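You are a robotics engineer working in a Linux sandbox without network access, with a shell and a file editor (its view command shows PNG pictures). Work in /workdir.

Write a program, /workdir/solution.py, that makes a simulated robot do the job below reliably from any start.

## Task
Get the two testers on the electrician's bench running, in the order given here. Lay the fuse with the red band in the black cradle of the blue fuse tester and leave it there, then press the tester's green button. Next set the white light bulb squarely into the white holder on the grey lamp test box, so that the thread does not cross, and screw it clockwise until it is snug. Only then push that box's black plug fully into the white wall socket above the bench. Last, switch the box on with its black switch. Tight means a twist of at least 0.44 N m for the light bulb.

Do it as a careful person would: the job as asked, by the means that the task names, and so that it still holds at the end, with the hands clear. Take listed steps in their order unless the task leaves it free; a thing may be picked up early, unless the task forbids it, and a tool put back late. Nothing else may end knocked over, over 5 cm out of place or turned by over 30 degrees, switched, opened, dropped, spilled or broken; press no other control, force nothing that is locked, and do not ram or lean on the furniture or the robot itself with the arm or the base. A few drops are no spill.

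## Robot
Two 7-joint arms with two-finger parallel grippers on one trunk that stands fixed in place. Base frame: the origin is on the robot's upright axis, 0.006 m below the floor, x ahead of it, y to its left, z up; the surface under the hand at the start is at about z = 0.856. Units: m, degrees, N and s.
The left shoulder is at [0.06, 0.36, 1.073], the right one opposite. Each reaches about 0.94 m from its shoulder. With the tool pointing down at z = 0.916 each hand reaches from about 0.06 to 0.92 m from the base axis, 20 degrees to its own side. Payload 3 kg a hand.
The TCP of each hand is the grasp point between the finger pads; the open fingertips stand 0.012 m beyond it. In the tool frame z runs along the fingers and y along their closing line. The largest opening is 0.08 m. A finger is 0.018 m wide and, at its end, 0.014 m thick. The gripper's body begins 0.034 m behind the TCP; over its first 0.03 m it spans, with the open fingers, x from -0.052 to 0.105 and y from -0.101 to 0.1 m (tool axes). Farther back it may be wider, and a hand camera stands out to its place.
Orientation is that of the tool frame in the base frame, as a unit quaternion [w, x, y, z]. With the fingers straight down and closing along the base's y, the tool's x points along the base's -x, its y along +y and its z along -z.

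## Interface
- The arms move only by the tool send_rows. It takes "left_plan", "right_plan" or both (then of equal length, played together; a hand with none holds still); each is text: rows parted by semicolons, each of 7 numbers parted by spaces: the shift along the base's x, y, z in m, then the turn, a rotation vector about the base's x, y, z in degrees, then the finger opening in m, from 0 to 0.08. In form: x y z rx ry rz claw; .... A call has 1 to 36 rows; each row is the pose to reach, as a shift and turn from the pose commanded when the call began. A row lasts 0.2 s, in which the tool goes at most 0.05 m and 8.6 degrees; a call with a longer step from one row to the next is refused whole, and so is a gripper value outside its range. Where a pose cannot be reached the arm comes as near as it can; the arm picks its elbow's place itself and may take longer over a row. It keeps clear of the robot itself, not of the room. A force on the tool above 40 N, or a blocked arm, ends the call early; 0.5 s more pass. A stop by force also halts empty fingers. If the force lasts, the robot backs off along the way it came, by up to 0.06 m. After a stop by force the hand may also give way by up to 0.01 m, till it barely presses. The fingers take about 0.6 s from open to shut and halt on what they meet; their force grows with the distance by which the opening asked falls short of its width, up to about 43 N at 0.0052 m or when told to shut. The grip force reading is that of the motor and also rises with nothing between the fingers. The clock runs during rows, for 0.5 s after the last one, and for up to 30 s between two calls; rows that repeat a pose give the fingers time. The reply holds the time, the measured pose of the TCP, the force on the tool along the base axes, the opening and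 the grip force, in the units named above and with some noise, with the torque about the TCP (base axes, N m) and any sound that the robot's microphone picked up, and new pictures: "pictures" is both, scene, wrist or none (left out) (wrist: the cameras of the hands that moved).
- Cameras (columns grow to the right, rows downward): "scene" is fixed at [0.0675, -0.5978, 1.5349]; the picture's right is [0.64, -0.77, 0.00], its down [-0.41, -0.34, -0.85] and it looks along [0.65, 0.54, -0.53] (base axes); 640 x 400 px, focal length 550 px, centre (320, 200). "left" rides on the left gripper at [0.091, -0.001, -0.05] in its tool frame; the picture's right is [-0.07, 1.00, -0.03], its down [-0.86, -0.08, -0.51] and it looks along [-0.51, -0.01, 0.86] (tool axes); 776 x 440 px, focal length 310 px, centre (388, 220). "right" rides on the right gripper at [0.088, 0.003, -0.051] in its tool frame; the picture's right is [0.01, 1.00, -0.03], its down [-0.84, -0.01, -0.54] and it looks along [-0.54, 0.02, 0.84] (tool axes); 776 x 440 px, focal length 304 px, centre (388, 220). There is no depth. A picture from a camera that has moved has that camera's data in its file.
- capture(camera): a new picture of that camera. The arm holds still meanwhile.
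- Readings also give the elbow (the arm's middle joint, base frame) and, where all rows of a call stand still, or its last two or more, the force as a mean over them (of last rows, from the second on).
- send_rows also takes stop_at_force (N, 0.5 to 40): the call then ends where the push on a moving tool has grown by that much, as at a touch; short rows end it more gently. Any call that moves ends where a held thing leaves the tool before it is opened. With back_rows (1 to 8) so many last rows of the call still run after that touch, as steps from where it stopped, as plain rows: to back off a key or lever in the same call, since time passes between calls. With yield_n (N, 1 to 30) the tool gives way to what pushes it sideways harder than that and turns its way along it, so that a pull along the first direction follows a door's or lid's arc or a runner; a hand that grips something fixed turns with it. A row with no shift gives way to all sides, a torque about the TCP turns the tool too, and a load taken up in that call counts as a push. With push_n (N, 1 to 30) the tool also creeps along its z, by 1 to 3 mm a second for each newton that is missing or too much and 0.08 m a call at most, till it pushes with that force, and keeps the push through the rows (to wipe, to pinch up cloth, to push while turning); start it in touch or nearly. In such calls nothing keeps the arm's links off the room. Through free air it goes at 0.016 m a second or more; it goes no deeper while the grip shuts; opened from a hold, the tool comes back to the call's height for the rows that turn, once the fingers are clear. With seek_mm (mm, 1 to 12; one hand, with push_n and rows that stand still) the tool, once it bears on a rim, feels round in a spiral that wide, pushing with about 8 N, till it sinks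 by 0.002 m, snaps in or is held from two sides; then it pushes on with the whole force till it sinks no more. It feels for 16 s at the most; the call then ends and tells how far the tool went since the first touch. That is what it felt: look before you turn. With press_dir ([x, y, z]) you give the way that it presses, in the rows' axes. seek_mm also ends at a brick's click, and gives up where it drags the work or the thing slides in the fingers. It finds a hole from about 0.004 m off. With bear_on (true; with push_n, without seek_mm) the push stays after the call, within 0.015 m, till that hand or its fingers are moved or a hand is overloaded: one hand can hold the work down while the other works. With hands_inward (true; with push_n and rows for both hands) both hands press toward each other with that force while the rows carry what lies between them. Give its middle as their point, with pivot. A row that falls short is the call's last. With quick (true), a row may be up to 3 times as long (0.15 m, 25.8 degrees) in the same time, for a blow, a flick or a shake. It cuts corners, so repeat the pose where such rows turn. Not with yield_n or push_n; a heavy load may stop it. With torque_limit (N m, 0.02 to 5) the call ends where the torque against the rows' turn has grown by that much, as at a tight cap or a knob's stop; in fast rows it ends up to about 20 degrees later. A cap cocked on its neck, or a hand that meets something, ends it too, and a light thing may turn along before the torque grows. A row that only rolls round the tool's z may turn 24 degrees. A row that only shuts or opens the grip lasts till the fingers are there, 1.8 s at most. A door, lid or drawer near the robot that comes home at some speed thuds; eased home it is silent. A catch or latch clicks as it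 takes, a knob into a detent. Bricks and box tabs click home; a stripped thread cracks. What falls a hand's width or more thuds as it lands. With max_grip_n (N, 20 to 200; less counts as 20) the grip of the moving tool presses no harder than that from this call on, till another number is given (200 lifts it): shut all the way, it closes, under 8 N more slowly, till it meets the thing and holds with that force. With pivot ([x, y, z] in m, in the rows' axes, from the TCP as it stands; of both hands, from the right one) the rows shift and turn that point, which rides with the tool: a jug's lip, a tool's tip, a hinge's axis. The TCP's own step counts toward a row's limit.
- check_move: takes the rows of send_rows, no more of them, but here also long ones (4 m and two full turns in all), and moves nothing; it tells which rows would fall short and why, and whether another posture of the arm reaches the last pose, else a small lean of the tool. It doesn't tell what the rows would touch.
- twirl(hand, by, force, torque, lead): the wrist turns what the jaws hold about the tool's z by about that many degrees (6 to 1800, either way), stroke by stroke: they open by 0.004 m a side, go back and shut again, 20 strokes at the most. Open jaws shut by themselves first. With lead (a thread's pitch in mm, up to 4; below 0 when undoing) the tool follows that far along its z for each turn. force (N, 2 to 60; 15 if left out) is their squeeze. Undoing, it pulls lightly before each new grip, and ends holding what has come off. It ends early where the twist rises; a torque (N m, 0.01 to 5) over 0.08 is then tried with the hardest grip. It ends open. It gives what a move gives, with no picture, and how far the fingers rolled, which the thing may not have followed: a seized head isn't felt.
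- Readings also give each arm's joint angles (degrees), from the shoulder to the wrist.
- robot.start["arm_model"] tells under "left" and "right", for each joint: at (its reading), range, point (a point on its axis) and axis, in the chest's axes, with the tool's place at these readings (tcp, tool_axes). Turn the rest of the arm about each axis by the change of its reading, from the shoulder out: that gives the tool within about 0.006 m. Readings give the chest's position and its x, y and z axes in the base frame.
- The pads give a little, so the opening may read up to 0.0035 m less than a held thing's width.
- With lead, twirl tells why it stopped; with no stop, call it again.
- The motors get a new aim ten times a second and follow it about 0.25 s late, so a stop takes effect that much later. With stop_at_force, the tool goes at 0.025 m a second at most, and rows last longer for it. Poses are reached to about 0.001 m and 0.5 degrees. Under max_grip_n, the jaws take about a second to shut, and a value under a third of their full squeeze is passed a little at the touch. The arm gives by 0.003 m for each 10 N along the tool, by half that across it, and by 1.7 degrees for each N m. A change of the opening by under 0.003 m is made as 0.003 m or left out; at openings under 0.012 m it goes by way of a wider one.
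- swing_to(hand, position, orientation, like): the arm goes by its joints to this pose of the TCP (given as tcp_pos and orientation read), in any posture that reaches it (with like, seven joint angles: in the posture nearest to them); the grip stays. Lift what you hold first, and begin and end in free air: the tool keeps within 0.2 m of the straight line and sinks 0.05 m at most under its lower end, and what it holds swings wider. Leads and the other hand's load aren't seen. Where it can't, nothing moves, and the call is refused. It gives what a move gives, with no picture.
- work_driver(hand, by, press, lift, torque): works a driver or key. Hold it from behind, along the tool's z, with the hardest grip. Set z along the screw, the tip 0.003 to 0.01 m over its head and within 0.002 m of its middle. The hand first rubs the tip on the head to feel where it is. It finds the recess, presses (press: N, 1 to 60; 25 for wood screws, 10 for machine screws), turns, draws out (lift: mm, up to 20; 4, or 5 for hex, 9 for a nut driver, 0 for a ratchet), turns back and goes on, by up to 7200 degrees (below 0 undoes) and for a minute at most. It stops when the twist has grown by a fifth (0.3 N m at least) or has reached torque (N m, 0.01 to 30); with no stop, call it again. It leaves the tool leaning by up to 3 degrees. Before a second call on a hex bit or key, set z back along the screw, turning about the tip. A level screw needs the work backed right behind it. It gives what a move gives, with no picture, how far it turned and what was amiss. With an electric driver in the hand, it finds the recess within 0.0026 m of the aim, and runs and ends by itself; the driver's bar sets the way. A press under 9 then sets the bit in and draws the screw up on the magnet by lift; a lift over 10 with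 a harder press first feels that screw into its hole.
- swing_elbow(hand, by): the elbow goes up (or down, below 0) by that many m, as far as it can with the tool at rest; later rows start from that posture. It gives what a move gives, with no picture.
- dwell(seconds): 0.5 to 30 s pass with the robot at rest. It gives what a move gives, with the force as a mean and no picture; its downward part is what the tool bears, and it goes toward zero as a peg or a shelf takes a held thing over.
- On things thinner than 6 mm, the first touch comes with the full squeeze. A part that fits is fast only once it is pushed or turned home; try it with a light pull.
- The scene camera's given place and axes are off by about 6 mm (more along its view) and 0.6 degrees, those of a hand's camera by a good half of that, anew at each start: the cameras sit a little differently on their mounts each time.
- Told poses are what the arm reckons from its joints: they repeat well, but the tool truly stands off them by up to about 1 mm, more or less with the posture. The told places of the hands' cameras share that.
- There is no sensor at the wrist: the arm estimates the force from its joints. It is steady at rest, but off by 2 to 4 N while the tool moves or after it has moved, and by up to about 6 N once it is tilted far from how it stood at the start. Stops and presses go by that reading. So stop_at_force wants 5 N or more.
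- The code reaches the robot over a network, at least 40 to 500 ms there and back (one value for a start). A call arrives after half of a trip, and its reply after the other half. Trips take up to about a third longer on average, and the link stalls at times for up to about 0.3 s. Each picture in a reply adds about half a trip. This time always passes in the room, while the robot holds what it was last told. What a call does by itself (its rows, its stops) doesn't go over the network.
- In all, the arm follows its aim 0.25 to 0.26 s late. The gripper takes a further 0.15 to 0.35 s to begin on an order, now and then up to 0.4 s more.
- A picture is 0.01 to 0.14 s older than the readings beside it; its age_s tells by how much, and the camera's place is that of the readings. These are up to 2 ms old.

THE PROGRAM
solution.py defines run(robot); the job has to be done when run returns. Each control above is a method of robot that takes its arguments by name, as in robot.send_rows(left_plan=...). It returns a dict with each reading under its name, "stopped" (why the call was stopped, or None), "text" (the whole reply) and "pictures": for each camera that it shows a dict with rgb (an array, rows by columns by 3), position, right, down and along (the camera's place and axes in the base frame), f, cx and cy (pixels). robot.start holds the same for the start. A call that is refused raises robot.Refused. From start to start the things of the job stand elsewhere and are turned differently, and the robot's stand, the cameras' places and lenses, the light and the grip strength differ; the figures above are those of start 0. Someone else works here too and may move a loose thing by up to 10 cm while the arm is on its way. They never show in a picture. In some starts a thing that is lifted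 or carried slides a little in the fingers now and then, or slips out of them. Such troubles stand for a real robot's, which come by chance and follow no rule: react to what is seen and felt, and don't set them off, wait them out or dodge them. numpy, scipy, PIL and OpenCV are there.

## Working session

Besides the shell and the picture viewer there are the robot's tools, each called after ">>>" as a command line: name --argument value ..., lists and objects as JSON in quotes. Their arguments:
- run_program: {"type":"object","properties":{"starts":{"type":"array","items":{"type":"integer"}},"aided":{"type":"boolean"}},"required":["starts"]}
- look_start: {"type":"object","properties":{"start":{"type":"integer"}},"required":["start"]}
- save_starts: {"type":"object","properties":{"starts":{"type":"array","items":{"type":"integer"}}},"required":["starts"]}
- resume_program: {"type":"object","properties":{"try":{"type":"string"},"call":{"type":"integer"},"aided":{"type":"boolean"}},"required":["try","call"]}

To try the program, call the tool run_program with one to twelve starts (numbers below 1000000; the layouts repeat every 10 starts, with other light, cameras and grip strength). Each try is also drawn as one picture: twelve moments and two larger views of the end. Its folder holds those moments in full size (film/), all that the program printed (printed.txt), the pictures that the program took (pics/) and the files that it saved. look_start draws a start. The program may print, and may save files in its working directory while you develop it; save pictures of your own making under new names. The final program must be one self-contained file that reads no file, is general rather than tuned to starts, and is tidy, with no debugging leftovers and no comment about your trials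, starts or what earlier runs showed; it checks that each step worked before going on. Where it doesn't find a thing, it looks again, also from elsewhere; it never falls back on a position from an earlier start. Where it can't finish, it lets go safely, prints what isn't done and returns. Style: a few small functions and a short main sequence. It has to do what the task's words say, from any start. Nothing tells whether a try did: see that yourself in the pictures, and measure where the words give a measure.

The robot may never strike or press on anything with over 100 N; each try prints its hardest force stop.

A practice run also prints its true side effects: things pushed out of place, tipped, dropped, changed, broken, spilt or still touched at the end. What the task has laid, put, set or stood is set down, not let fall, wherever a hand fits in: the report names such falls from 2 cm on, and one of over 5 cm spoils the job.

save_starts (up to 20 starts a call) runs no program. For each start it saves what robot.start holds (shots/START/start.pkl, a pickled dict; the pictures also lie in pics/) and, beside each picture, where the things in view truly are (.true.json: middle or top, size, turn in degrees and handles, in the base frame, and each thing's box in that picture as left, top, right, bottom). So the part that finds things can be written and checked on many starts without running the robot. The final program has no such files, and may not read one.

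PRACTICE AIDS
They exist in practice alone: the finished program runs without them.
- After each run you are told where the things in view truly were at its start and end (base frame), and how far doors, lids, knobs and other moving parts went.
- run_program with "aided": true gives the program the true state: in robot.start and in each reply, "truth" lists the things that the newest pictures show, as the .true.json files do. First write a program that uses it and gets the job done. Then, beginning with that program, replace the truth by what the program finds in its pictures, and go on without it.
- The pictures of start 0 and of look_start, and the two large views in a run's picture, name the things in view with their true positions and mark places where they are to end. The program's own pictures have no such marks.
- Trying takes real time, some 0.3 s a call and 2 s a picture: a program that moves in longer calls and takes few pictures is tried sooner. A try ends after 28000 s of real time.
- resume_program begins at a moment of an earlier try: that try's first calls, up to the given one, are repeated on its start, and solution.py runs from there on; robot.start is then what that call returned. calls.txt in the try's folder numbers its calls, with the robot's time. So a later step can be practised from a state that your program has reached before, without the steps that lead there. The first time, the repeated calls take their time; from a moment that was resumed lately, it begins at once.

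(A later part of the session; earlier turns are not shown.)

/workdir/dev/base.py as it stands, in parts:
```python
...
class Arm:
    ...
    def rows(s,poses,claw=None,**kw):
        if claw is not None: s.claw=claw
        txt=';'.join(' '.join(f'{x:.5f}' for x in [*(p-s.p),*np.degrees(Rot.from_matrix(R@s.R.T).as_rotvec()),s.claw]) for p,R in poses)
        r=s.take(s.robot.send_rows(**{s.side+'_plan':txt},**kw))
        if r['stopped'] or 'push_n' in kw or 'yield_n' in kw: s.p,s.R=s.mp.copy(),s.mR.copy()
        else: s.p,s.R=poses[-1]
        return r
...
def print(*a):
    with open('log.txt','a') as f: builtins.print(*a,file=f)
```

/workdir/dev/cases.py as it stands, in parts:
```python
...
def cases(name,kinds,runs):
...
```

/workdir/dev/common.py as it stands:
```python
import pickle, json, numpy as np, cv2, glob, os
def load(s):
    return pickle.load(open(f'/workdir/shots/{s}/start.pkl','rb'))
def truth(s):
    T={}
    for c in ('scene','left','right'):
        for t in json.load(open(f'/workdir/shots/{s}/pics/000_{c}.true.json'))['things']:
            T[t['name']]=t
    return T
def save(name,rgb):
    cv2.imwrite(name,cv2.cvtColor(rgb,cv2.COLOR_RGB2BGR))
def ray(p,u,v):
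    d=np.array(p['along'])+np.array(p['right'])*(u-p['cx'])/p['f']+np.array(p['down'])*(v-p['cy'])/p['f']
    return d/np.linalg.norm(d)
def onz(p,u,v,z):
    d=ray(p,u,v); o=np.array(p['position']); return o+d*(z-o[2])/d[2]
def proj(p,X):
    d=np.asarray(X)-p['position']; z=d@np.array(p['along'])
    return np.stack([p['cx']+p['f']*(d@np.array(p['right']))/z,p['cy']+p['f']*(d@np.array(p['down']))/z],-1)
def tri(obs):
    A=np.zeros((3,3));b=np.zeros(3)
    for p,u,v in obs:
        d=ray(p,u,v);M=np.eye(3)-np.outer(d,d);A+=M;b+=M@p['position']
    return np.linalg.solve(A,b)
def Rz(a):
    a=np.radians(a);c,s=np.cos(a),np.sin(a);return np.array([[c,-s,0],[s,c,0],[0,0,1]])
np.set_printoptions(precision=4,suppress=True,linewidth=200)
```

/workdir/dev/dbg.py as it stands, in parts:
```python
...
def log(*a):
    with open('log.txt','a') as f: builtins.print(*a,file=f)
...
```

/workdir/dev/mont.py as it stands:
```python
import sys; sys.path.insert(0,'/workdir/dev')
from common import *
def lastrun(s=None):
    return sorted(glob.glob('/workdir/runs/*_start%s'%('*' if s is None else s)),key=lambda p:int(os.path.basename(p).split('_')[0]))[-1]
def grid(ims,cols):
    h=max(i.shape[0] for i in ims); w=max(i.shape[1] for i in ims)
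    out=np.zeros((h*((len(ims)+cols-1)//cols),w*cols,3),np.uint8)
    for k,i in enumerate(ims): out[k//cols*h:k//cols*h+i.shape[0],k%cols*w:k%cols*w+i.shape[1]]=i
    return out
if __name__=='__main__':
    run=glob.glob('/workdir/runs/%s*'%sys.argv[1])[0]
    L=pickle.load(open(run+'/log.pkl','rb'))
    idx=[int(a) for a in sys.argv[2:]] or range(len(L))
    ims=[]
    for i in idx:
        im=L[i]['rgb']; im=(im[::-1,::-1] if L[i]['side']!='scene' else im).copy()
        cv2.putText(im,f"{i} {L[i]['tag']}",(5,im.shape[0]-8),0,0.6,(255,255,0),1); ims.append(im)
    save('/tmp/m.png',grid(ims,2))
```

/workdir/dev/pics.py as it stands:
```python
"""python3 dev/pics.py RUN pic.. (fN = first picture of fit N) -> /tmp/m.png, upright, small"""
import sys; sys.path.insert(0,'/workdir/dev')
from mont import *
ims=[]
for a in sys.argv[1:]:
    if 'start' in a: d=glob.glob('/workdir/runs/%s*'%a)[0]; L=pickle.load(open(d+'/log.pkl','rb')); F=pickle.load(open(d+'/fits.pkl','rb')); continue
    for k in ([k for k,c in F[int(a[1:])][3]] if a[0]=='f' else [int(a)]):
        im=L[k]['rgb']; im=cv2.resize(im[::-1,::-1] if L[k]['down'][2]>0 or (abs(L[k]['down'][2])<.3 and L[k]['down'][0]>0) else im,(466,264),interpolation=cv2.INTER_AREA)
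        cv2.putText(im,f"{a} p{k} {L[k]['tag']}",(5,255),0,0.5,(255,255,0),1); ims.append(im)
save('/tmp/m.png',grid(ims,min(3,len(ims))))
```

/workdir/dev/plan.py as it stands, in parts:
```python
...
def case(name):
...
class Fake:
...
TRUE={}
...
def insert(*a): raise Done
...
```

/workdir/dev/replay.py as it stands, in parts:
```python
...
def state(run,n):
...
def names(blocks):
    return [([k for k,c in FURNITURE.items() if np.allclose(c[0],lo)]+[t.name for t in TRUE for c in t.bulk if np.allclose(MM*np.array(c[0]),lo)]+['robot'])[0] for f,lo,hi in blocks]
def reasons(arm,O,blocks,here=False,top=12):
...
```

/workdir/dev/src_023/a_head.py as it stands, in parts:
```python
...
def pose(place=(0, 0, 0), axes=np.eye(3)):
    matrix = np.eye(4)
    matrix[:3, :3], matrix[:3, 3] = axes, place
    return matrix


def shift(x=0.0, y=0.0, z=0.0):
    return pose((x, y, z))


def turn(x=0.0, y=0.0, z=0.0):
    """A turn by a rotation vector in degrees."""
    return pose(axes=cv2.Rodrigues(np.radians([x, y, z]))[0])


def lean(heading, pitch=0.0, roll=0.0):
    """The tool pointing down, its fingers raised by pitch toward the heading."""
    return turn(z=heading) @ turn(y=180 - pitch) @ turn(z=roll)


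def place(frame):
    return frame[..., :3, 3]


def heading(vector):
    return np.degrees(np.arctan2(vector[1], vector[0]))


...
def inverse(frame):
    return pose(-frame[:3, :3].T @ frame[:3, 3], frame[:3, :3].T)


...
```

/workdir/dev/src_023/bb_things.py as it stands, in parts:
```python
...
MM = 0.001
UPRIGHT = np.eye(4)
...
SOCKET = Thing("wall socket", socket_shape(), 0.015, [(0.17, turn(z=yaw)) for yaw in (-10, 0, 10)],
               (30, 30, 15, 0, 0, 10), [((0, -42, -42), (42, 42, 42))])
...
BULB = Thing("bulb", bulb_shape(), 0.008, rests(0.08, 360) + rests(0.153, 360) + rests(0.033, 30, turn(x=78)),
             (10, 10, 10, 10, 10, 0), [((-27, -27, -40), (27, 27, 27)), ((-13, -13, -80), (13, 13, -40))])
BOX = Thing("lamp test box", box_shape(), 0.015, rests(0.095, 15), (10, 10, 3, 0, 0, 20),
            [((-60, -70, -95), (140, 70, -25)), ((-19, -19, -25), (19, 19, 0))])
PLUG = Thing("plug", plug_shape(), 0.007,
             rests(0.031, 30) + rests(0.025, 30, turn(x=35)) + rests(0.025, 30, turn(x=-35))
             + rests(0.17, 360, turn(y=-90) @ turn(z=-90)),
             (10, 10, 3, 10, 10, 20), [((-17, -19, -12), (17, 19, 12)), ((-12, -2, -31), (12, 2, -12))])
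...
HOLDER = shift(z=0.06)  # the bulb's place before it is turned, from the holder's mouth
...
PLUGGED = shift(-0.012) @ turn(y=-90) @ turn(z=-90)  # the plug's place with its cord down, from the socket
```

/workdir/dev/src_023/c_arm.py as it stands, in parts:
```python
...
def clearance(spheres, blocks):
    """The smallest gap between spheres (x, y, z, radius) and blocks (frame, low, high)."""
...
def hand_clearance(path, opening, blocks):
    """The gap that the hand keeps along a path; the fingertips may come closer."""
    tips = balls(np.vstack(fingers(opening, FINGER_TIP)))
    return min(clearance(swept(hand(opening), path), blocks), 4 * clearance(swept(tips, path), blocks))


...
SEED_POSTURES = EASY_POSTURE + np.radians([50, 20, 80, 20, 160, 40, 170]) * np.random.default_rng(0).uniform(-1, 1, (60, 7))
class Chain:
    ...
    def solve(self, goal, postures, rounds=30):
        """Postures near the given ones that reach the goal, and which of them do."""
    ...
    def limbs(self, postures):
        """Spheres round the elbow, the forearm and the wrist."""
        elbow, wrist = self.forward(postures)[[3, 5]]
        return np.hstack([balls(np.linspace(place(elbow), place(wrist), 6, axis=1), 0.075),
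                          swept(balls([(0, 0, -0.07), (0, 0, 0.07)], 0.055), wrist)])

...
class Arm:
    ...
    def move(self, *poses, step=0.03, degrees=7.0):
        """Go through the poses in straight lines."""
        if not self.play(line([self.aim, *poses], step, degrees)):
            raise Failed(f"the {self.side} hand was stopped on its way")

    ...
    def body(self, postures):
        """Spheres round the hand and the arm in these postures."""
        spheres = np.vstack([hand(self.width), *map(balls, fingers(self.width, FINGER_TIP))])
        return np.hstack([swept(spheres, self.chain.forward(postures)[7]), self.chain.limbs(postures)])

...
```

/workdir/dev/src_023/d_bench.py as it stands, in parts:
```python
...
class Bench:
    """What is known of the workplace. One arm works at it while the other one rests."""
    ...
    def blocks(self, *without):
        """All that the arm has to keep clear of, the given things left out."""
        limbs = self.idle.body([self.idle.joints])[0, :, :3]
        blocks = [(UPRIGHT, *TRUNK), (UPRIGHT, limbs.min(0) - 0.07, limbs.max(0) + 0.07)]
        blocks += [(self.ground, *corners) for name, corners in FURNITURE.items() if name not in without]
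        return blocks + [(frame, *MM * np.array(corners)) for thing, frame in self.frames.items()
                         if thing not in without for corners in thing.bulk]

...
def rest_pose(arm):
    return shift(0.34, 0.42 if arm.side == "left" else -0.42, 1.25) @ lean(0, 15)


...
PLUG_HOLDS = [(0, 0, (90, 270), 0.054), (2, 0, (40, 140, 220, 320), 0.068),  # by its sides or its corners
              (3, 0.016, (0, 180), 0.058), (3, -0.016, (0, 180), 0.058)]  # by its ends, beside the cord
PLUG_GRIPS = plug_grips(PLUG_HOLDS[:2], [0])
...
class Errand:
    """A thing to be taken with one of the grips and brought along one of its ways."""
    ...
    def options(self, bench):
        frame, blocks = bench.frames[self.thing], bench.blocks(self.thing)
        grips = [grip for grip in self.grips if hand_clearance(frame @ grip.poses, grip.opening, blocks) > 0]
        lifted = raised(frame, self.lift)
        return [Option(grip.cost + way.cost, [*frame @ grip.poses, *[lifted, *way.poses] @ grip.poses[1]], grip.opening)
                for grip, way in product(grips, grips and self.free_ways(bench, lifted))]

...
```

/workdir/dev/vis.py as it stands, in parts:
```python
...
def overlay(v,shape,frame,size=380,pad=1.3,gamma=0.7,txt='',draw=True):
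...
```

View /tmp/m1.png

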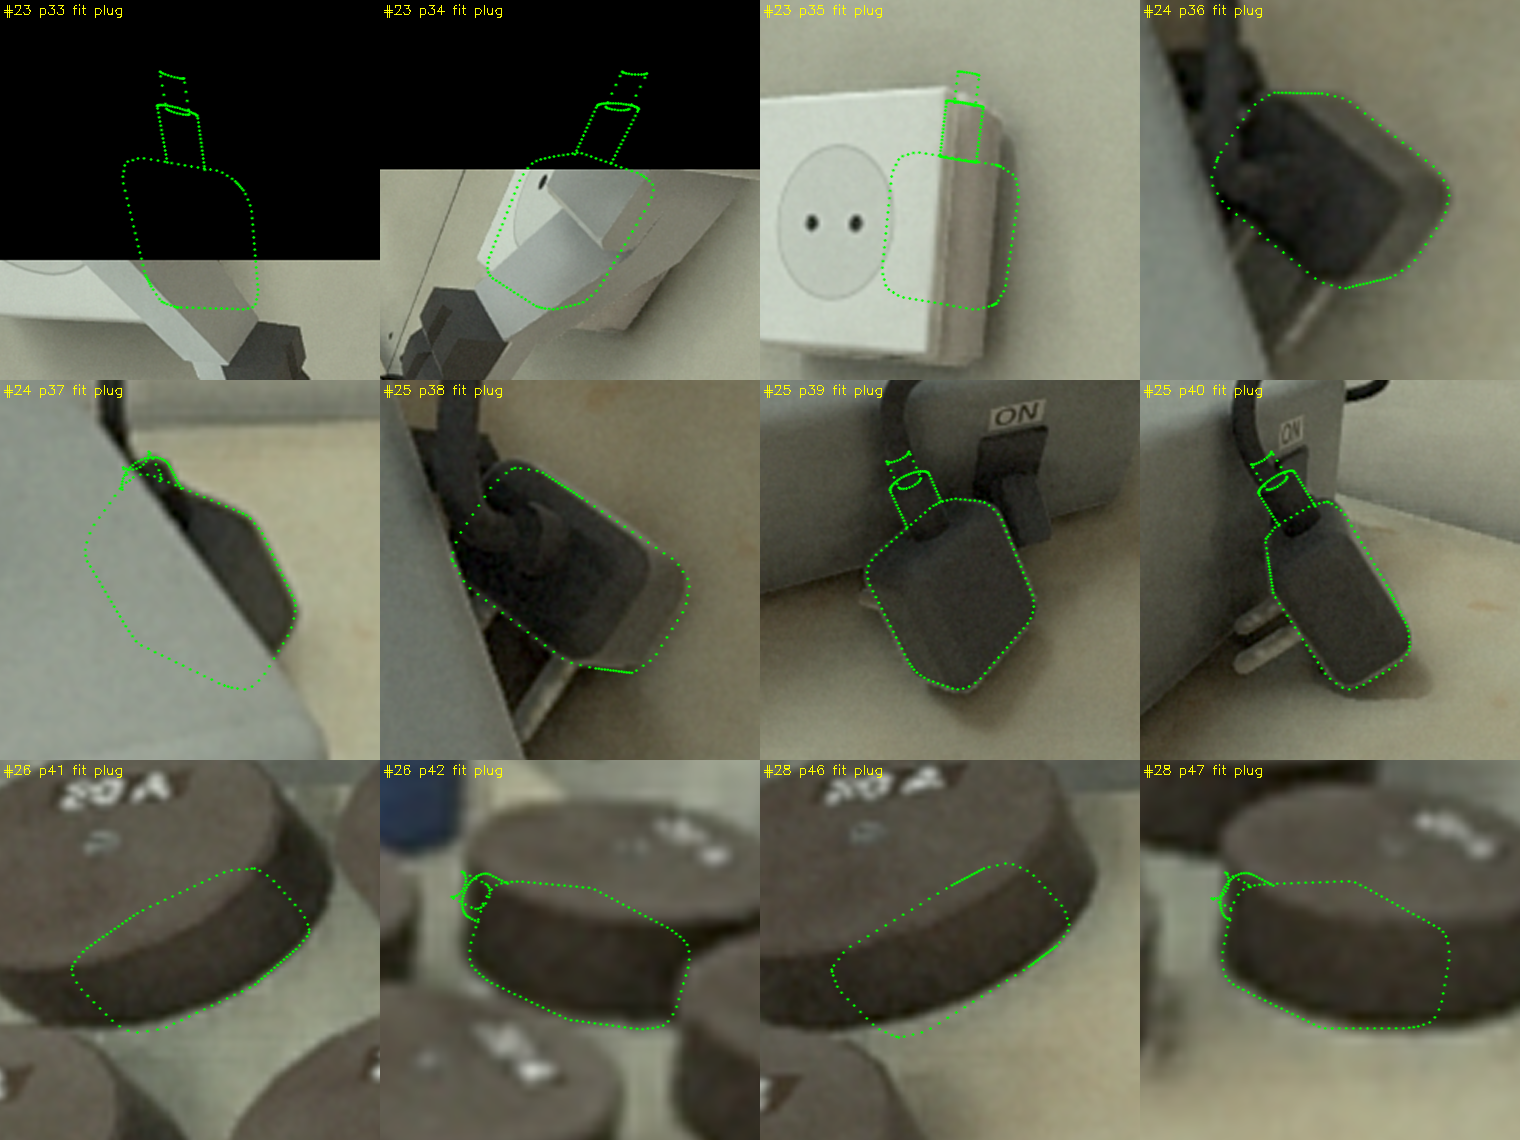

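```bash
cd /workdir && python3 - <<'E'
import sys; sys.path.insert(0,'/workdir/dev')
from replay import *
import re
b,F=state('023_start8',20)
L=pickle.load(open('/workdir/runs/023_start8/log.pkl','rb'))
for t,f in b.frames.items(): print(t.name,place(inverse(b.ground)@f).round(3),round(heading((inverse(b.ground)@f)[:,0])))
B=pose((0.664,-0.061,0.909+.0265)); bl=[(B,*MM*np.array(c)) for c in BULB.bulk]
for l in open('/workdir/runs/023_start8/log.txt'):
    m=re.match(r'.(\d+) (\w+) ([lr]) t .* w ([\d.]+) q (\[.*?\])',l)
    if m and int(m[1])<160:
        a=b.arm if m[3]=='r' else b.idle; a.width=float(m[4]); c=clearance(a.body([np.radians(eval(m[5]))]),bl)
        if c<.03: print(l[:170].strip(),round(c*1000))
E
grep "fit bulb" runs/023_start8/log.txt | head -3
```

```text
wall socket [0.   0.   0.17] 0
lamp test box [-0.168  0.049  0.094] 8
bulb [-0.104 -0.016 -0.003] -37
plug [-0.02   0.185  0.031] 113
fuse tester [-0.316  0.613  0.05 ] 0
red fuse [-0.404  0.661  0.05 ] -90
.124 swing_to r t 211.7 [0.7136, -0.1139, 0.9756] F [-0.9, -0.9, 0.6] M [0.29, 0.18, -0.19] w 0.08 q [66, 33, -47, 108, 0, 28, 51] dq 0.7 18
.127 swing_to r t 218.6 [0.8175, -0.2053, 0.964] F [1.9, -1.9, -1.5] M [0.09, 0.44, -0.22] w 0.08 q [65, 63, -64, 91, 1, 30, 76] dq 1.3 1
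.131 swing_to r t 252.7 [0.8463, -0.2523, 0.962] F [1.8, -1.9, -0.9] M [0.1, 0.33, -0.02] w 0.08 q [60, 66, -64, 92, 20, 18, 50] dq 1.3 7
.132 swing_to r t 254.1 [0.8622, -0.2675, 0.9345] F [1.0, -0.9, -0.9] M [0.02, 0.42, -0.22] w 0.08 q [54, 76, -70, 74, 37, 44, 36] dq 2.3 5
.133 send_rows r t 255.7 [0.8622, -0.267, 0.9346] F [0.6, -0.5, -0.9] M [0.02, 0.35, -0.24] w 0.068 q [54, 76, -70, 74, 37, 44, 36] 5
.135 send_rows r t 261.4 [0.8906, -0.281, 0.8971] F [1.5, -0.6, 0.1] M [0.09, 0.42, -0.18] w 0.068 q [46, 81, -68, 63, 36, 45, 40]  {'stop_at_force': 9} 4
.136 send_rows r t 263.4 [0.8908, -0.2813, 0.8963] F [1.8, -0.9, -0.1] M [0.14, 0.41, -0.15] w 0.0575 q [46, 81, -68, 63, 36, 45, 40] 4
.137 send_rows r t 264.6 [0.8911, -0.2812, 0.9085] F [2.0, -1.5, -2.1] M [-0.08, 0.37, -0.28] w 0.0575 q [46, 80, -68, 63, 35, 45, 40] 7
.139 swing_to r t 266.4 [0.8362, -0.2815, 0.9091] F [1.8, -1.1, -2.0] M [0.15, 0.36, -0.13] w 0.0575 q [58, 75, -68, 84, 37, 37, 36] dq 0.1 -9
.140 swing_to r t 268.1 [0.7812, -0.2809, 0.9081] F [1.5, -0.4, -1.1] M [-0.01, 0.37, -0.13] w 0.0552 q [67, 69, -68, 99, 36, 31, 35] dq 2.6 -6
.141 swing_to r t 269.0 [0.7817, -0.2814, 0.9534] F [2.2, -0.7, -2.6] M [-0.08, 0.44, -0.29] w 0.0552 q [68, 66, -71, 99, 33, 34, 34] dq 3.2 25
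#2 [14] fit bulb sup 0.60 ev 41 err [ 163.1 -436.1  -66.4] yaw -37 tilt 69.8 (true -2 0)
#49 [427] fit bulb sup 0.21 ev -15 err [ 275.9 -397.6  109.9] yaw -1 tilt 7.4 (true -70 75)
#50 [436] fit bulb sup 0.61 ev 76 err [-3.   0.4 -1.4] yaw -85 tilt 77.0 (true -70 75)
```

```bash
cd /workdir && python3 dev/pics.py 023_start8 f0 f2 023_start3 f0 f2 023_start2 f2 023_start9 f2
```

```text
(no output)
```

View /tmp/m.png

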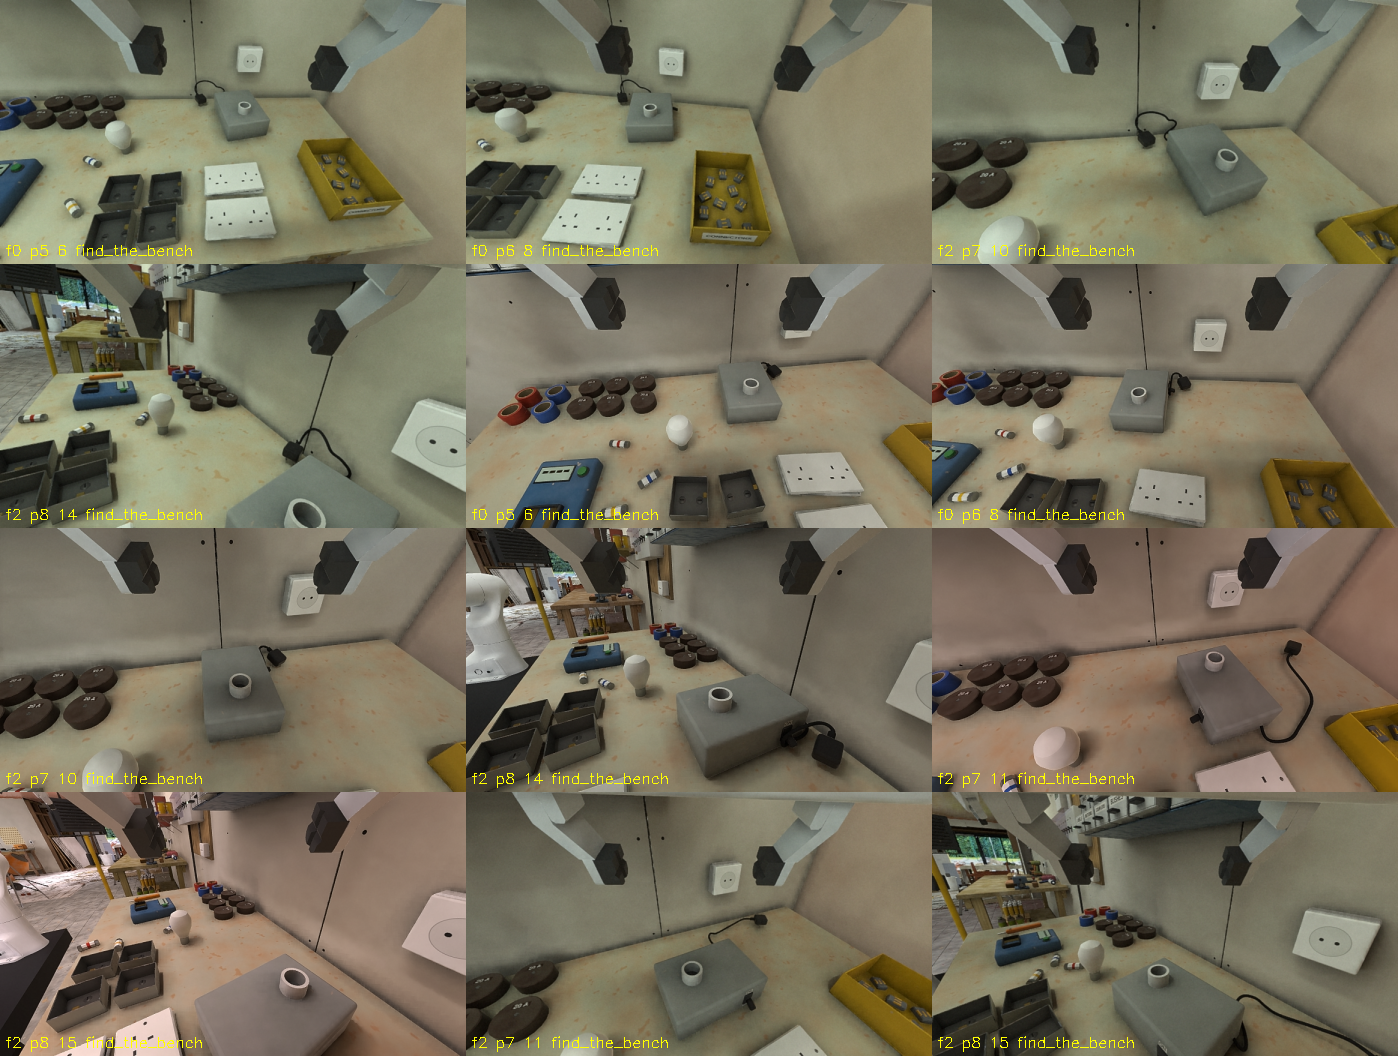

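```bash
cd /workdir && cat > /tmp/t5.py <<'E'
import sys; sys.path.insert(0,'/workdir/dev')
import plan
from plan import *
def gap(b,T,o,bl):
    g=hand_clearance(T,o,bl)
    if g<0: return -1
    S,ok=b.arm.chain.solve(T[-1],SEED_POSTURES)
    return min(g,max([-1]+[clearance(b.arm.chain.limbs([q]),bl)/2 for q in S[ok]]))
for name in sys.argv[1:]:
    G,F=case(name); b=Bench(Fake()); b.ground=G
    for a in(b.arm,b.idle): a.move(rest_pose(a))
    b.frames={globals()[k]:G@v for k,v in F.items()}; b.frames[SOCKET]=G@shift(z=.17); b.frames[BULB]=b.frames[BOX]@HOLDER
    bl=b.blocks(PLUG); P=b.frames[PLUG]; H=b.frames[SOCKET]@PLUGGED; rows=[]; np_=0
    for (c,aside,hs,o),h,p in product(PLUG_HOLDS,(.004,.011),range(-50,51,10)):
        for s in hs:
            g=shift(aside,0,h)@lean(s,p)@[shift(z=-.05),UPRIGHT]
            pick=[gap(b,P@g@turn(x=r),o,bl) for r in(0,-8,8,-16,16)]
            if max(pick)<.003: continue
            np_+=1
            ins=[gap(b,H@turn(z=u)@g,o-.008,bl) for u in(0,180)]
            rows.append((min(max(pick),max(ins),.02),'%d/%d h%d a%d pick %.0f r%.0f ins %.0f up %.0f'%(s,p,h*1000,aside*1000,*np.maximum(-1,1000*np.array([pick[0],max(pick),*ins])))))
    rows.sort(key=lambda r:-r[0]); print(name,np_,'pickable',sum(r[0]>.003 for r in rows),'both')
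    print('    '+' | '.join(r[1] for r in rows[:5] if r[0]>0))
E
python3 /tmp/t5.py 1 2 3 13 4 14 6 7 > /tmp/o0 & python3 /tmp/t5.py 8 18 28 38 48 58 23 9 > /tmp/o1; wait; cat /tmp/o0 /tmp/o1
```

```text
1 24 pickable 24 both
    270/-50 h11 a0 pick 16 r26 ins -1 up 28 | 270/-40 h11 a0 pick 17 r24 ins -1 up 32 | 40/30 h11 a0 pick -1 r30 ins 9 up 32 | 40/20 h11 a0 pick -1 r15 ins 33 up 35 | 180/-40 h11 a-16 pick -1 r14 ins 25 up 32
2 150 pickable 56 both
    270/-50 h11 a0 pick 28 r29 ins -1 up 25 | 270/-40 h11 a0 pick 14 r38 ins -1 up 26 | 270/-30 h11 a0 pick 30 r35 ins -1 up 22 | 40/30 h11 a0 pick 23 r32 ins -1 up 24 | 0/-40 h11 a16 pick 3 r23 ins 28 up -1
3 1 pickable 1 both
    90/-30 h11 a0 pick -1 r4 ins 32 up -1
13 1 pickable 1 both
    90/-30 h11 a0 pick -1 r4 ins 32 up -1
4 26 pickable 24 both
    320/30 h11 a0 pick -1 r25 ins 32 up -1 | 180/-50 h11 a-16 pick 17 r23 ins 20 up 25 | 180/-40 h11 a-16 pick 6 r24 ins 29 up 32 | 0/30 h11 a-16 pick 14 r22 ins 22 up 27 | 180/-30 h11 a-16 pick 7 r17 ins 19 up 32
14 26 pickable 24 both
    320/30 h11 a0 pick -1 r25 ins 32 up -1 | 180/-50 h11 a-16 pick 17 r24 ins 18 up 28 | 180/-40 h11 a-16 pick 6 r24 ins 25 up 32 | 0/30 h11 a-16 pick 14 r22 ins 21 up 29 | 180/-30 h11 a-16 pick 7 r17 ins 17 up 32
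6 54 pickable 30 both
    0/-50 h11 a16 pick 16 r26 ins 28 up -1 | 0/-40 h11 a16 pick 16 r26 ins 32 up -1 | 0/-50 h11 a-16 pick 16 r19 ins 15 up -1 | 0/-30 h11 a16 pick 10 r13 ins 32 up -1 | 180/30 h11 a16 pick -1 r13 ins 32 up -1
7 12 pickable 12 both
    0/20 h11 a-16 pick -1 r23 ins 25 up 35 | 0/30 h11 a16 pick -1 r19 ins 31 up 27 | 0/40 h11 a16 pick 15 r15 ins 22 up 26 | 0/30 h11 a-16 pick -1 r13 ins 22 up 27 | 0/10 h4 a-16 pick -1 r10 ins 10 up 10
8 12 pickable 6 both
    220/40 h11 a0 pick -1 r11 ins 12 up -1 | 180/40 h11 a16 pick -1 r10 ins 16 up -1 | 0/-50 h11 a16 pick -1 r14 ins 7 up -1 | 0/-50 h4 a16 pick -1 r14 ins 6 up -1 | 220/40 h4 a0 pick -1 r5 ins 4 up -1
18 12 pickable 6 both
    220/40 h11 a0 pick -1 r11 ins 15 up -1 | 180/40 h11 a16 pick -1 r10 ins 16 up -1 | 0/-50 h11 a16 pick -1 r14 ins 7 up -1 | 0/-50 h4 a16 pick -1 r14 ins 6 up -1 | 220/40 h4 a0 pick -1 r5 ins 4 up -1
28 12 pickable 6 both
    220/40 h11 a0 pick -1 r11 ins 12 up -1 | 180/40 h11 a16 pick -1 r10 ins 16 up -1 | 0/-50 h11 a16 pick -1 r14 ins 7 up -1 | 0/-50 h4 a16 pick -1 r14 ins 6 up -1 | 220/40 h4 a0 pick -1 r5 ins 4 up -1
38 12 pickable 6 both
    220/40 h11 a0 pick -1 r11 ins 12 up -1 | 180/40 h11 a16 pick -1 r10 ins 10 up -1 | 0/-50 h11 a16 pick -1 r14 ins 7 up -1 | 0/-50 h4 a16 pick -1 r14 ins 6 up -1 | 220/40 h4 a0 pick -1 r5 ins 4 up -1
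48 12 pickable 6 both
    220/40 h11 a0 pick -1 r11 ins 12 up -1 | 180/40 h11 a16 pick -1 r10 ins 16 up -1 | 0/-50 h11 a16 pick -1 r14 ins 7 up -1 | 0/-50 h4 a16 pick -1 r14 ins 6 up -1 | 220/40 h4 a0 pick -1 r5 ins 4 up -1
58 12 pickable 6 both
    220/40 h11 a0 pick -1 r11 ins 15 up -1 | 180/40 h11 a16 pick -1 r10 ins 16 up -1 | 0/-50 h11 a16 pick -1 r14 ins 7 up -1 | 0/-50 h4 a16 pick -1 r14 ins 6 up -1 | 220/40 h4 a0 pick -1 r5 ins 4 up -1
23 1 pickable 1 both
    90/-30 h11 a0 pick -1 r4 ins 32 up -1
9 86 pickable 70 both
    90/-50 h11 a0 pick 3 r24 ins 28 up -1 | 90/-40 h11 a0 pick 2 r23 ins 32 up -1 | 40/-40 h11 a0 pick 27 r40 ins 27 up -1 | 40/-30 h11 a0 pick 20 r24 ins 32 up -1 | 220/10 h11 a0 pick 13 r24 ins 38 up -1
```

```bash
cd /workdir && A='## plug_in' dev/lg 023_start0 | head -40;  A='## plug_in' dev/lg 023_start5 | head -30; cat dev/cases.py dev/vis.py
```

```text
=== 023_start0
## plug_in call 215 cpu 37
#34 [231] fit plug sup 0.73 ev 166 err [-0.8 1.3 0.2] yaw 152 tilt 1.7 (true 152 1)
# chose of 2448 cost 2.0 66/19/0.3 -> 8/70/-0.9 gap 27 open 0.054
#35 [234] confirm plug sup 0.65 ev 49 err [-0.9 0.4 -0.5] yaw 152 tilt 1.7 (true 152 1)
#36 [238] held plug sup 0.43 ev 11 err [0.1 0.3 0.9] yaw 152 tilt 1.5 (true 152 1)
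# slide [0.7 -0.2 -0.1] [-0. 0.1 0.] w 0.036
# chose of 24 cost 1.1 65/19/0.3 -> 8/70/-0.9 gap 25 open 0.046
#37 [253] held plug sup 0.40 ev 8 err [-0.4 0.7 0.8] yaw -83 tilt 89.7 (true -82 89)
# slide [0.9 0.4 0.1] [-0. 0.1 0.] w 0.036
#38 [253] confirm wall socket sup 0.71 ev 28 err [1.5 1. 0.7] yaw 8 tilt 0.0 (true -83 90)
!255 r t 448.8 [0.9343, -0.3365, 1.0286] F [-8.0, -1.1, 5.6] M [0.21, 0.11, 0.0] w 0.036 {'force': 36} snap 
#39 [274] fit plug sup 0.60 ev 119 err [0. 0.9 1.] yaw -82 tilt 89.3 (true -83 90)
## switch_on call 274 cpu 46
# glows False 48 1.30 0.116
# glows False 48 1.54 0.149
#40 [292] fit box sup 0.54 ev 111 err [-0.1 1.4 0.2] yaw 6 tilt 0.0 (true 6 0)
# chose of 54 cost 0.1 96/45/0.7 -> 96/9/0.2 gap 15 open 0.030
!302 r t 535.5 [0.8075, -0.2214, 0.8955] F [-0.6, 0.4, -0.9] M [0.01, -0.05, -0.16] w 0.0288 click 
# glows True 48 2.29 0.002
cpu 48 pictures 60
=== 023_start5
## plug_in call 182 cpu 34
#28 [200] fit plug sup 0.73 ev 171 err [-0. 0. 1.3] yaw 48 tilt 1.5 (true 48 1)
# chose of 1216 cost 2.0 -43/19/0.3 -> -5/70/-0.9 gap 12 open 0.054
#29 [211] confirm plug sup 0.72 ev 60 err [-1.1 -0.5 -0.4] yaw 48 tilt 1.5 (true 48 1)
#30 [215] held plug sup 0.53 ev 23 err [-0.3 0.1 -0.1] yaw 48 tilt 1.3 (true 48 1)
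# slide [1.1 0.3 -0.3] [0. 0. -0.] w 0.036
# chose of 16 cost 1.1 -43/19/0.3 -> -5/70/-0.9 gap 14 open 0.046
#31 [230] held plug sup 0.49 ev 19 err [-0.1 0.3 -0.3] yaw -95 tilt 90.0 (true -95 90)
# slide [0.3 0.2 0.1] [-0. 0.1 -0.] w 0.036
#32 [230] confirm wall socket sup 0.53 ev 16 err [1.4 0.2 1.7] yaw -5 tilt 0.0 (true -94 90)
!232 r t 382.2 [0.8078, -0.4394, 1.014] F [-5.6, -2.7, 1.6] M [-0.26, 0.05, -0.1] w 0.036 {'force': 36} snap 
#33 [248] fit plug sup 0.80 ev 196 err [-0.2 0.4 1.5] yaw -95 tilt 89.6 (true -95 89)
## switch_on call 248 cpu 42
# glows False 48 1.19 0.127
# glows False 48 1.40 0.161
#34 [266] fit box sup 0.57 ev 129 err [-0.4 1. 1.1] yaw -48 tilt 0.0 (true -48 0)
# chose of 54 cost 0.1 42/45/0.7 -> 42/9/0.2 gap 17 open 0.030
!276 r t 455.8 [0.6115, -0.3762, 0.8829] F [1.7, -1.2, -0.5] M [-0.05, 0.29, -0.12] w 0.0288 click 
# glows True 48 1.95 0.001
cpu 43 pictures 55
"""recorded fits of the runs, with the truth at that time"""
import sys; sys.path.insert(0,'/workdir/dev')
import os; os.environ['OMP_NUM_THREADS']=os.environ['OPENBLAS_NUM_THREADS']='1'
from vis import *
NAME={'red fuse':'red fuse','blue fuse':'blue fuse','yellow fuse':'yellow fuse','bulb':'light bulb','plug':'lamp test box plug','lamp test box':'lamp test box','fuse tester':'fuse cradle','wall socket':'lamp test box socket'}
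class C: pass
def cases(name,kinds,runs):
    for d in sorted(sum((glob.glob('/workdir/runs/%s*'%r) for r in runs),[])):
        if not os.path.exists(d+'/fits.pkl'): continue
        L=logof(d)
        for i,(kind,n,fr,V) in enumerate(pickle.load(open(d+'/fits.pkl','rb'))):
            if n!=name or kind not in kinds: continue
            c=C(); c.id='%s#%d'%(d.split('/')[-1].replace('_start','_'),i); c.kind=kind; c.frame=fr; c.views=[]
            for k,cm in V:
                p=L[k]; v=View(p,cm); v.rgb=p['rgb']; v.tool=toolof(p); v.width=p['reply'][p['side']+'_gripper_width']
                for f in fingers(v.width-0.001,1.1*np.vstack([FINGER_TIP,FINGER_ROOT])): v.hide(apply(v.tool,f))
                c.views.append(v)
            T=L[V[-1][0]]['truth']; c.t=T.get(NAME[name]); c.T=T
            t=L[-1]['truth'].get('lamp test box socket')
            if t is None or c.t is None: continue
            c.ground=pose(t['centre'])@turn(z=t['yaw']+90)@shift(-.011,0,-.17)
            yield c
import sys; sys.path.insert(0,'/workdir/dev')
from ba import *
from mont import grid
for _f in sorted(glob.glob('/workdir/dev/src/b*.py')): exec(open(_f).read())
RUNS=sorted(glob.glob('/workdir/runs/015*'))
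def logof(d): return pickle.load(open(d+'/log.pkl','rb'))
def errof(d,side):
    x=pickle.load(open(d+'/err.pkl','rb'))[side]; return shift(*x[:3]/1000)@turn(*x[3:6])
def viewof(p,E,hide=True):
    v=View(p,cam(p)@E); v.rgb=p['rgb']; v.tool=toolof(p); w=p['reply'][p['side']+'_gripper_width']
    if hide:
        for f in fingers(w-0.002,np.vstack([FINGER_TIP*1.15,FINGER_ROOT*1.15])): v.hide(apply(v.tool,f))
    return v
def overlay(v,shape,frame,size=380,pad=1.3,gamma=0.7,txt='',draw=True):
    s=shape.outline(place(inverse(frame)@v.camera),shape.samples)[0]; px=v.project(apply(frame,s[:,:3]))
    c=(px.min(0)+px.max(0))/2; h=max((px.max(0)-px.min(0)).max()/2*pad,12); k=size/(2*h)
    M=np.array([[-k,0,size/2+k*c[0]],[0,-k,size/2+k*c[1]]])
    im=cv2.warpAffine((255*(v.rgb/255)**gamma).astype(np.uint8),M,(size,size),flags=cv2.INTER_CUBIC)
    if draw:
        for q in px@M[:,:2].T+M[:,2]: cv2.circle(im,tuple(int(a) for a in np.clip(q*16,-1e6,1e6)),12,(0,255,0),-1,cv2.LINE_AA,4)
    cv2.putText(im,txt,(3,14),0,0.45,(255,255,0),1)
    return im
def diff(A,B):
    D=inverse(A)@B; return np.r_[place(D)*1000,Rotation.from_matrix(D[:3,:3]).as_rotvec(degrees=True)]
def quality(S,frames,cases,sig=1.0):
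    a=b=0
    for F,(T,V) in zip(frames,cases):
        for v in V:
            _,o,s,w=S.edges(F,v,3); a+=w@(s/(1+(o/sig)**2)); b+=w.sum()
    return a/b
def tune(make,P,cases,slack,free=None,steps=(1,1,0.5,0.5,0.25,0.25,0.1),gauge=(1,1,1,0,0,0)):
    """coordinate descent on shape parameters P (mm); cases = [(true frame, views)]"""
    P=dict(P); frames=[T for T,V in cases]
    for it,st in enumerate(steps):
        sig=2 if it==0 else 1 if st>0.3 else 0.7
        best=quality(make(**P),frames,cases,sig)
        for k in free or list(P):
            for sg in(1,-1):
                moved=False
                for _ in range(6):
                    Q=dict(P); Q[k]=round(P[k]+sg*st,3); q=quality(make(**Q),frames,cases,sig)
                    if q<=best: break
                    P,best,moved=Q,q,True
                if moved: break
        S=make(**P); M=[S.fit(T,V,slack) for T,V in cases]; D=np.array([diff(T,m.frame) for m,(T,V) in zip(M,cases)])
        g=np.median(D,0)*gauge; frames=[m.frame@shift(*-g[:3]/1000)@turn(*-g[3:]) for m in M]
    print(round(best,3),P,'\n med',np.median(D,0).round(2),'sd',D.std(0).round(2),'support',np.round([m.support for m in M],2))
    return P,M
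_pad=np.array([(x,y,z) for y in(0,8.4) for x,z in((-8,-5.4),(10.2,-5.4),(10.2,9),(0,12),(-8,11.5))])/1000
_f=fingers(0.08,_pad); PADS_=Shape(_f[0],*(part(q,-8*LIGHT,0.001) for q in _f))
_cache={}
def calib(d,side,useba=True,L=None):
    if (d,side,useba) not in _cache:
        P=[p for p in L or logof(d) if p['side']==side][:2]; E=errof(d,side) if useba else np.eye(4)
        V=[viewof(p,E,False) for p in P]
        for v in V: v.camera=inverse(v.tool)@v.camera
        m=PADS_.fit(np.eye(4),V,(10,10,10,.1,0,.1) if useba else (10,10,10,.4,0,.4),25)
        if m.support<0.4: print("pad support",d,side,m.support)
        _cache[d,side,useba]=E@inverse(V[0].camera)@inverse(m.frame)@V[0].camera
    return _cache[d,side,useba]
LOGS={}
def getlog(d):
    if d not in LOGS: LOGS[d]=logof(d)
    return LOGS[d]
def benchz(T):
    return np.mean([T['lamp test box']['centre'][2]-.0475,T['lamp test box']['foot_top_z'][0],T['red fuse']['centre'][2]-.0088,T['lamp test box socket']['centre'][2]-.17])
def trueframe(T,n):
    z=benchz(T)
    if n=='fuse': t=T['red fuse']; return pose(t['centre'])@turn(z=t['yaw'])
    if n=='tester': t=T['fuse cradle']; return shift(*t['top'][:2],z)@turn(z=t['yaw']+90)
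    if n=='bulb': t=T['light bulb']; return shift(*t['centre'][:2],z)
    if n=='box': t=T['lamp test box']; return shift(*t['centre'][:2],z)@turn(z=t['yaw'])@shift(-.04)
    if n=='plug': t=T['lamp test box plug']; return pose(t['centre'])@turn(z=t['yaw'])@shift(z=.0095)
    if n=='socket': t=T['lamp test box socket']; return pose(t['centre'])@turn(z=t['yaw']+90)@shift(-.011)
TAG=dict(fuse='red fuse',tester='fuse cradle',bulb='light bulb',box='lamp test box',plug='lamp test box plug',socket='lamp test box socket')
def casesof(n,useba=True,tag=None,runs=None):
    out=[]
    for d in runs or RUNS:
        L=getlog(d); P=[p for p in L if p['tag'].split(' ',1)[1] in (tag or [TAG[n]])]
        out.append((trueframe(L[-1]['truth'],n),[viewof(p,calib(d,p['side'],useba,L)) for p in P]))
    return out
```

```bash
cd /workdir && cat > /tmp/t6.py <<'E'
import sys; sys.path.insert(0,'/workdir/dev')
from cases import *
ims=[]
for c in cases('plug',['held'],['023']):
    if c.id.split('_')[1] in('2#28','2#32'): continue
    ims.append(overlay(c.views[0],PLUG.shape,c.frame,380,1.5,0.5,c.id))
save('/tmp/m.png',grid(ims,4))
E
python3 /tmp/t6.py
```

```text
(no output)
```

View /tmp/m.png

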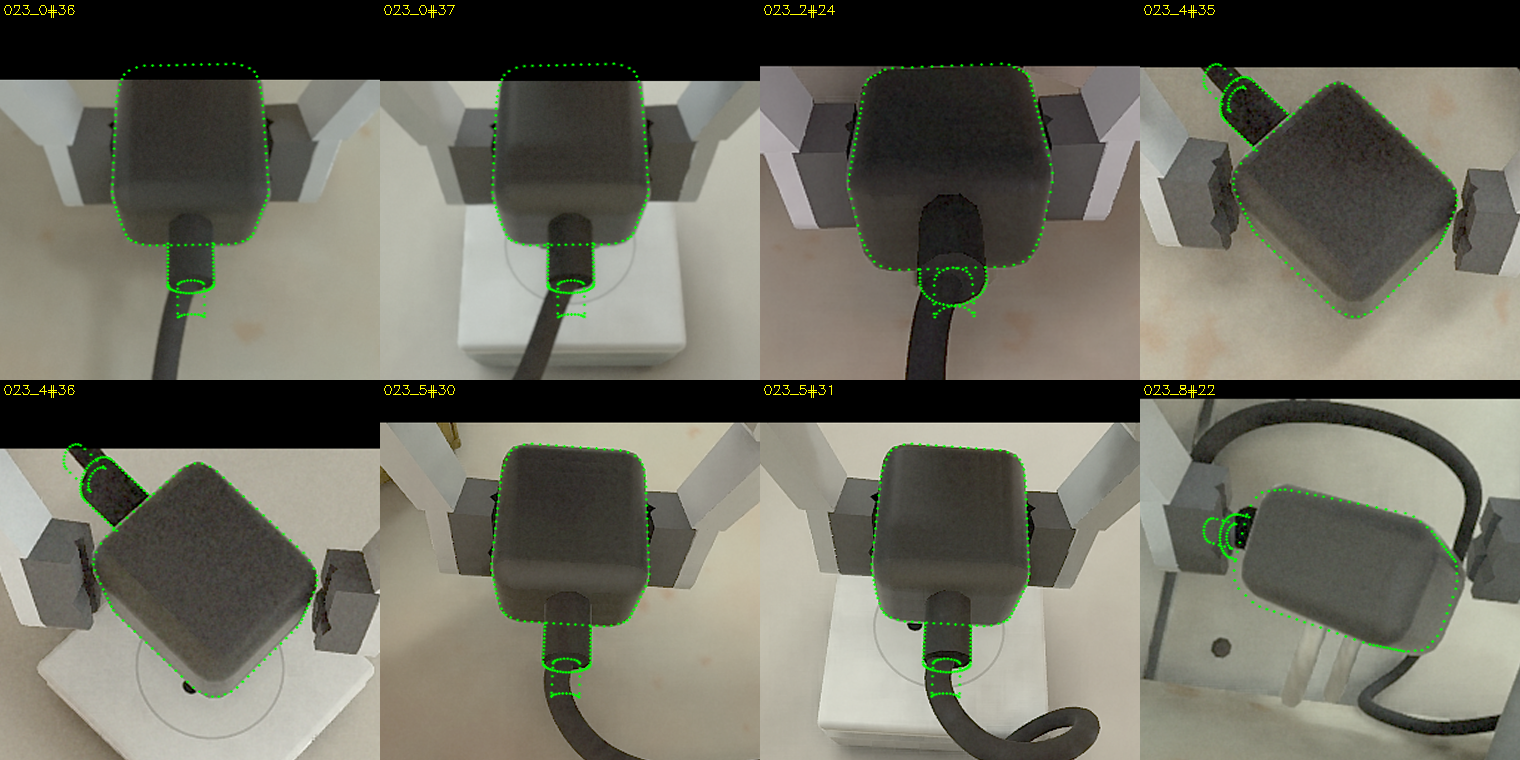

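```bash
cd /workdir && cat > /tmp/t5.py <<'E'
import sys; sys.path.insert(0,'/workdir/dev')
import plan
from plan import *
from replay import names
def gap(b,T,o,bl,N):
    c=[hand_clearance(T,o,[x]) for x in bl]; g=min(c)
    s='%.0f%s'%(g*1000,N[np.argmin(c)][:4])
    if g<0: return s
    S,ok=b.arm.chain.solve(T[-1],SEED_POSTURES)
    return s+'/%.0f'%(1000*max([-.099]+[clearance(b.arm.chain.limbs([q]),bl) for q in S[ok]]))
for name in sys.argv[1:]:
  for d in ((0,0,0),(0,.036,0),(-.036,0,0),(0,.025,-15)):
    G,F=case(name); b=Bench(Fake()); b.ground=G
    for a in(b.arm,b.idle): a.move(rest_pose(a))
    F['BOX']=F['BOX']@shift(.04+d[0],d[1])@turn(z=d[2])@shift(-.04)
    b.frames={globals()[k]:G@v for k,v in F.items()}; b.frames[SOCKET]=G@shift(z=.17); b.frames[BULB]=b.frames[BOX]@HOLDER; TRUE.update(b.frames)
    bl=b.blocks(PLUG); N=names(bl); H=b.frames[SOCKET]@PLUGGED; print(name,place(F['BOX'])[:2].round(3))
    for s in(90,270):
        print('  ',s,*['%d:%s'%(p,gap(b,[H@shift(z=z)@shift(z=.011)@lean(s,p) for z in(.035,.005)],.046,bl,N)) for p in range(-60,61,15)])
E
python3 /tmp/t5.py 8 2
```

```text
8 [-0.17   0.042]
   90 -60:-7bulb -45:-7bulb -30:-5bulb -15:-24bulb 0:-36bulb 15:-35bulb 30:-53lamp 45:-76lamp 60:-107benc
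   270 -60:-107benc -45:-76lamp -30:-53lamp -15:-39bulb 0:-40bulb 15:-46bulb 30:-25bulb 45:10bulb/26 60:0back/56
8 [-0.176  0.078]
   90 -60:23wall/62 -45:29bulb/31 -30:15bulb/102 -15:-5bulb 0:-19bulb 15:-19bulb 30:-47lamp 45:-65benc 60:-107benc
   270 -60:-107benc -45:-65benc -30:-47lamp -15:-23lamp 0:-28bulb 15:-33bulb 30:-25bulb 45:10bulb/29 60:0back/62
8 [-0.206  0.036]
   90 -60:-7bulb -45:-7bulb -30:-3bulb -15:-24bulb 0:-41bulb 15:-43bulb 30:-67lamp 45:-76lamp 60:-107benc
   270 -60:-107benc -45:-76lamp -30:-67lamp -15:-43bulb 0:-41bulb 15:-40bulb 30:-25bulb 45:10bulb/6 60:0back/55
8 [-0.175  0.077]
   90 -60:23wall/62 -45:28bulb/31 -30:14bulb/105 -15:-5bulb 0:-20bulb 15:-23lamp 30:-38lamp 45:-65benc 60:-107benc
   270 -60:-107benc -45:-65benc -30:-40lamp -15:-26lamp 0:-28bulb 15:-34bulb 30:-25bulb 45:10bulb/28 60:0back/61
2 [-0.157  0.085]
   90 -60:23wall/71 -45:21bulb/52 -30:5bulb/108 -15:-10bulb 0:-29bulb 15:-29bulb 30:-48lamp 45:-65benc 60:-107benc
   270 -60:-107benc -45:-65benc -30:-48lamp -15:-29bulb 0:-29bulb 15:-26bulb 30:-24bulb 45:11bulb/52 60:0back/71
2 [-0.152  0.05 ]
   90 -60:-2bulb -45:-2bulb -30:-0bulb -15:-20bulb 0:-29bulb 15:-30bulb 30:-76lamp 45:-74lamp 60:-107benc
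   270 -60:-107benc -45:-74lamp -30:-76lamp -15:-33lamp 0:-43bulb 15:-45bulb 30:-25bulb 45:10bulb/43 60:0back/68
2 [-0.121  0.09 ]
   90 -60:12bulb/82 -45:3bulb/81 -30:-8bulb -15:-18bulb 0:-32bulb 15:-31bulb 30:-45lamp 45:-65benc 60:-107benc
   270 -60:-107benc -45:-65benc -30:-45lamp -15:-31bulb 0:-32bulb 15:-18bulb 30:-8bulb 45:3bulb/82 60:0back/82
2 [-0.153  0.05 ]
   90 -60:0bulb/65 -45:-0bulb -30:-1bulb -15:-18bulb 0:-31bulb 15:-31bulb 30:-59lamp 45:-68lamp 60:-107benc
   270 -60:-107benc -45:-68lamp -30:-59lamp -15:-33lamp 0:-43bulb 15:-44bulb 30:-25bulb 45:6bulb/38 60:0back/65
```

```bash
cd /workdir && cat > /tmp/t4.py <<'E'
import sys; sys.path.insert(0,'/workdir/dev')
from replay import *
b,F=state('023_start2',22)
b.frames[BULB]=b.frames[BOX]@HOLDER
for t,f in b.frames.items(): print(t.name,place(inverse(b.ground)@f).round(3),round(heading((inverse(b.ground)@f)[:,0])))
O=Errand(PLUG,PLUG_GRIPS,ways_to_socket,1).options(b)
reasons(b.arm,O,b.blocks(PLUG))
E
python3 /tmp/t4.py
```

```text
wall socket [0.   0.   0.17] 0
lamp test box [-0.159  0.083  0.094] -171
bulb [-0.159  0.083  0.154] -171
plug [-0.096 -0.185  0.031] -134
fuse tester [-0.328  0.615  0.05 ] 7
red fuse [-0.418  0.651  0.051] 97
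  128/19/+0.3>-7/70/-0.9 {'hand bulb -2': 40, 'hand bulb -3': 1}
  77/30/+0.5>17/71/-0.6 {'hand bulb -4': 22, 'hand bulb -3': 22}
  76/20/-0.3>9/77/+0.6 {'hand bulb 0': 22, 'hand bulb -0': 21, 'hand wall socket -1': 1}
  77/30/-0.5>17/71/+0.6 {'hand side wall 2': 42, 'hand wall socket -3': 2}
```

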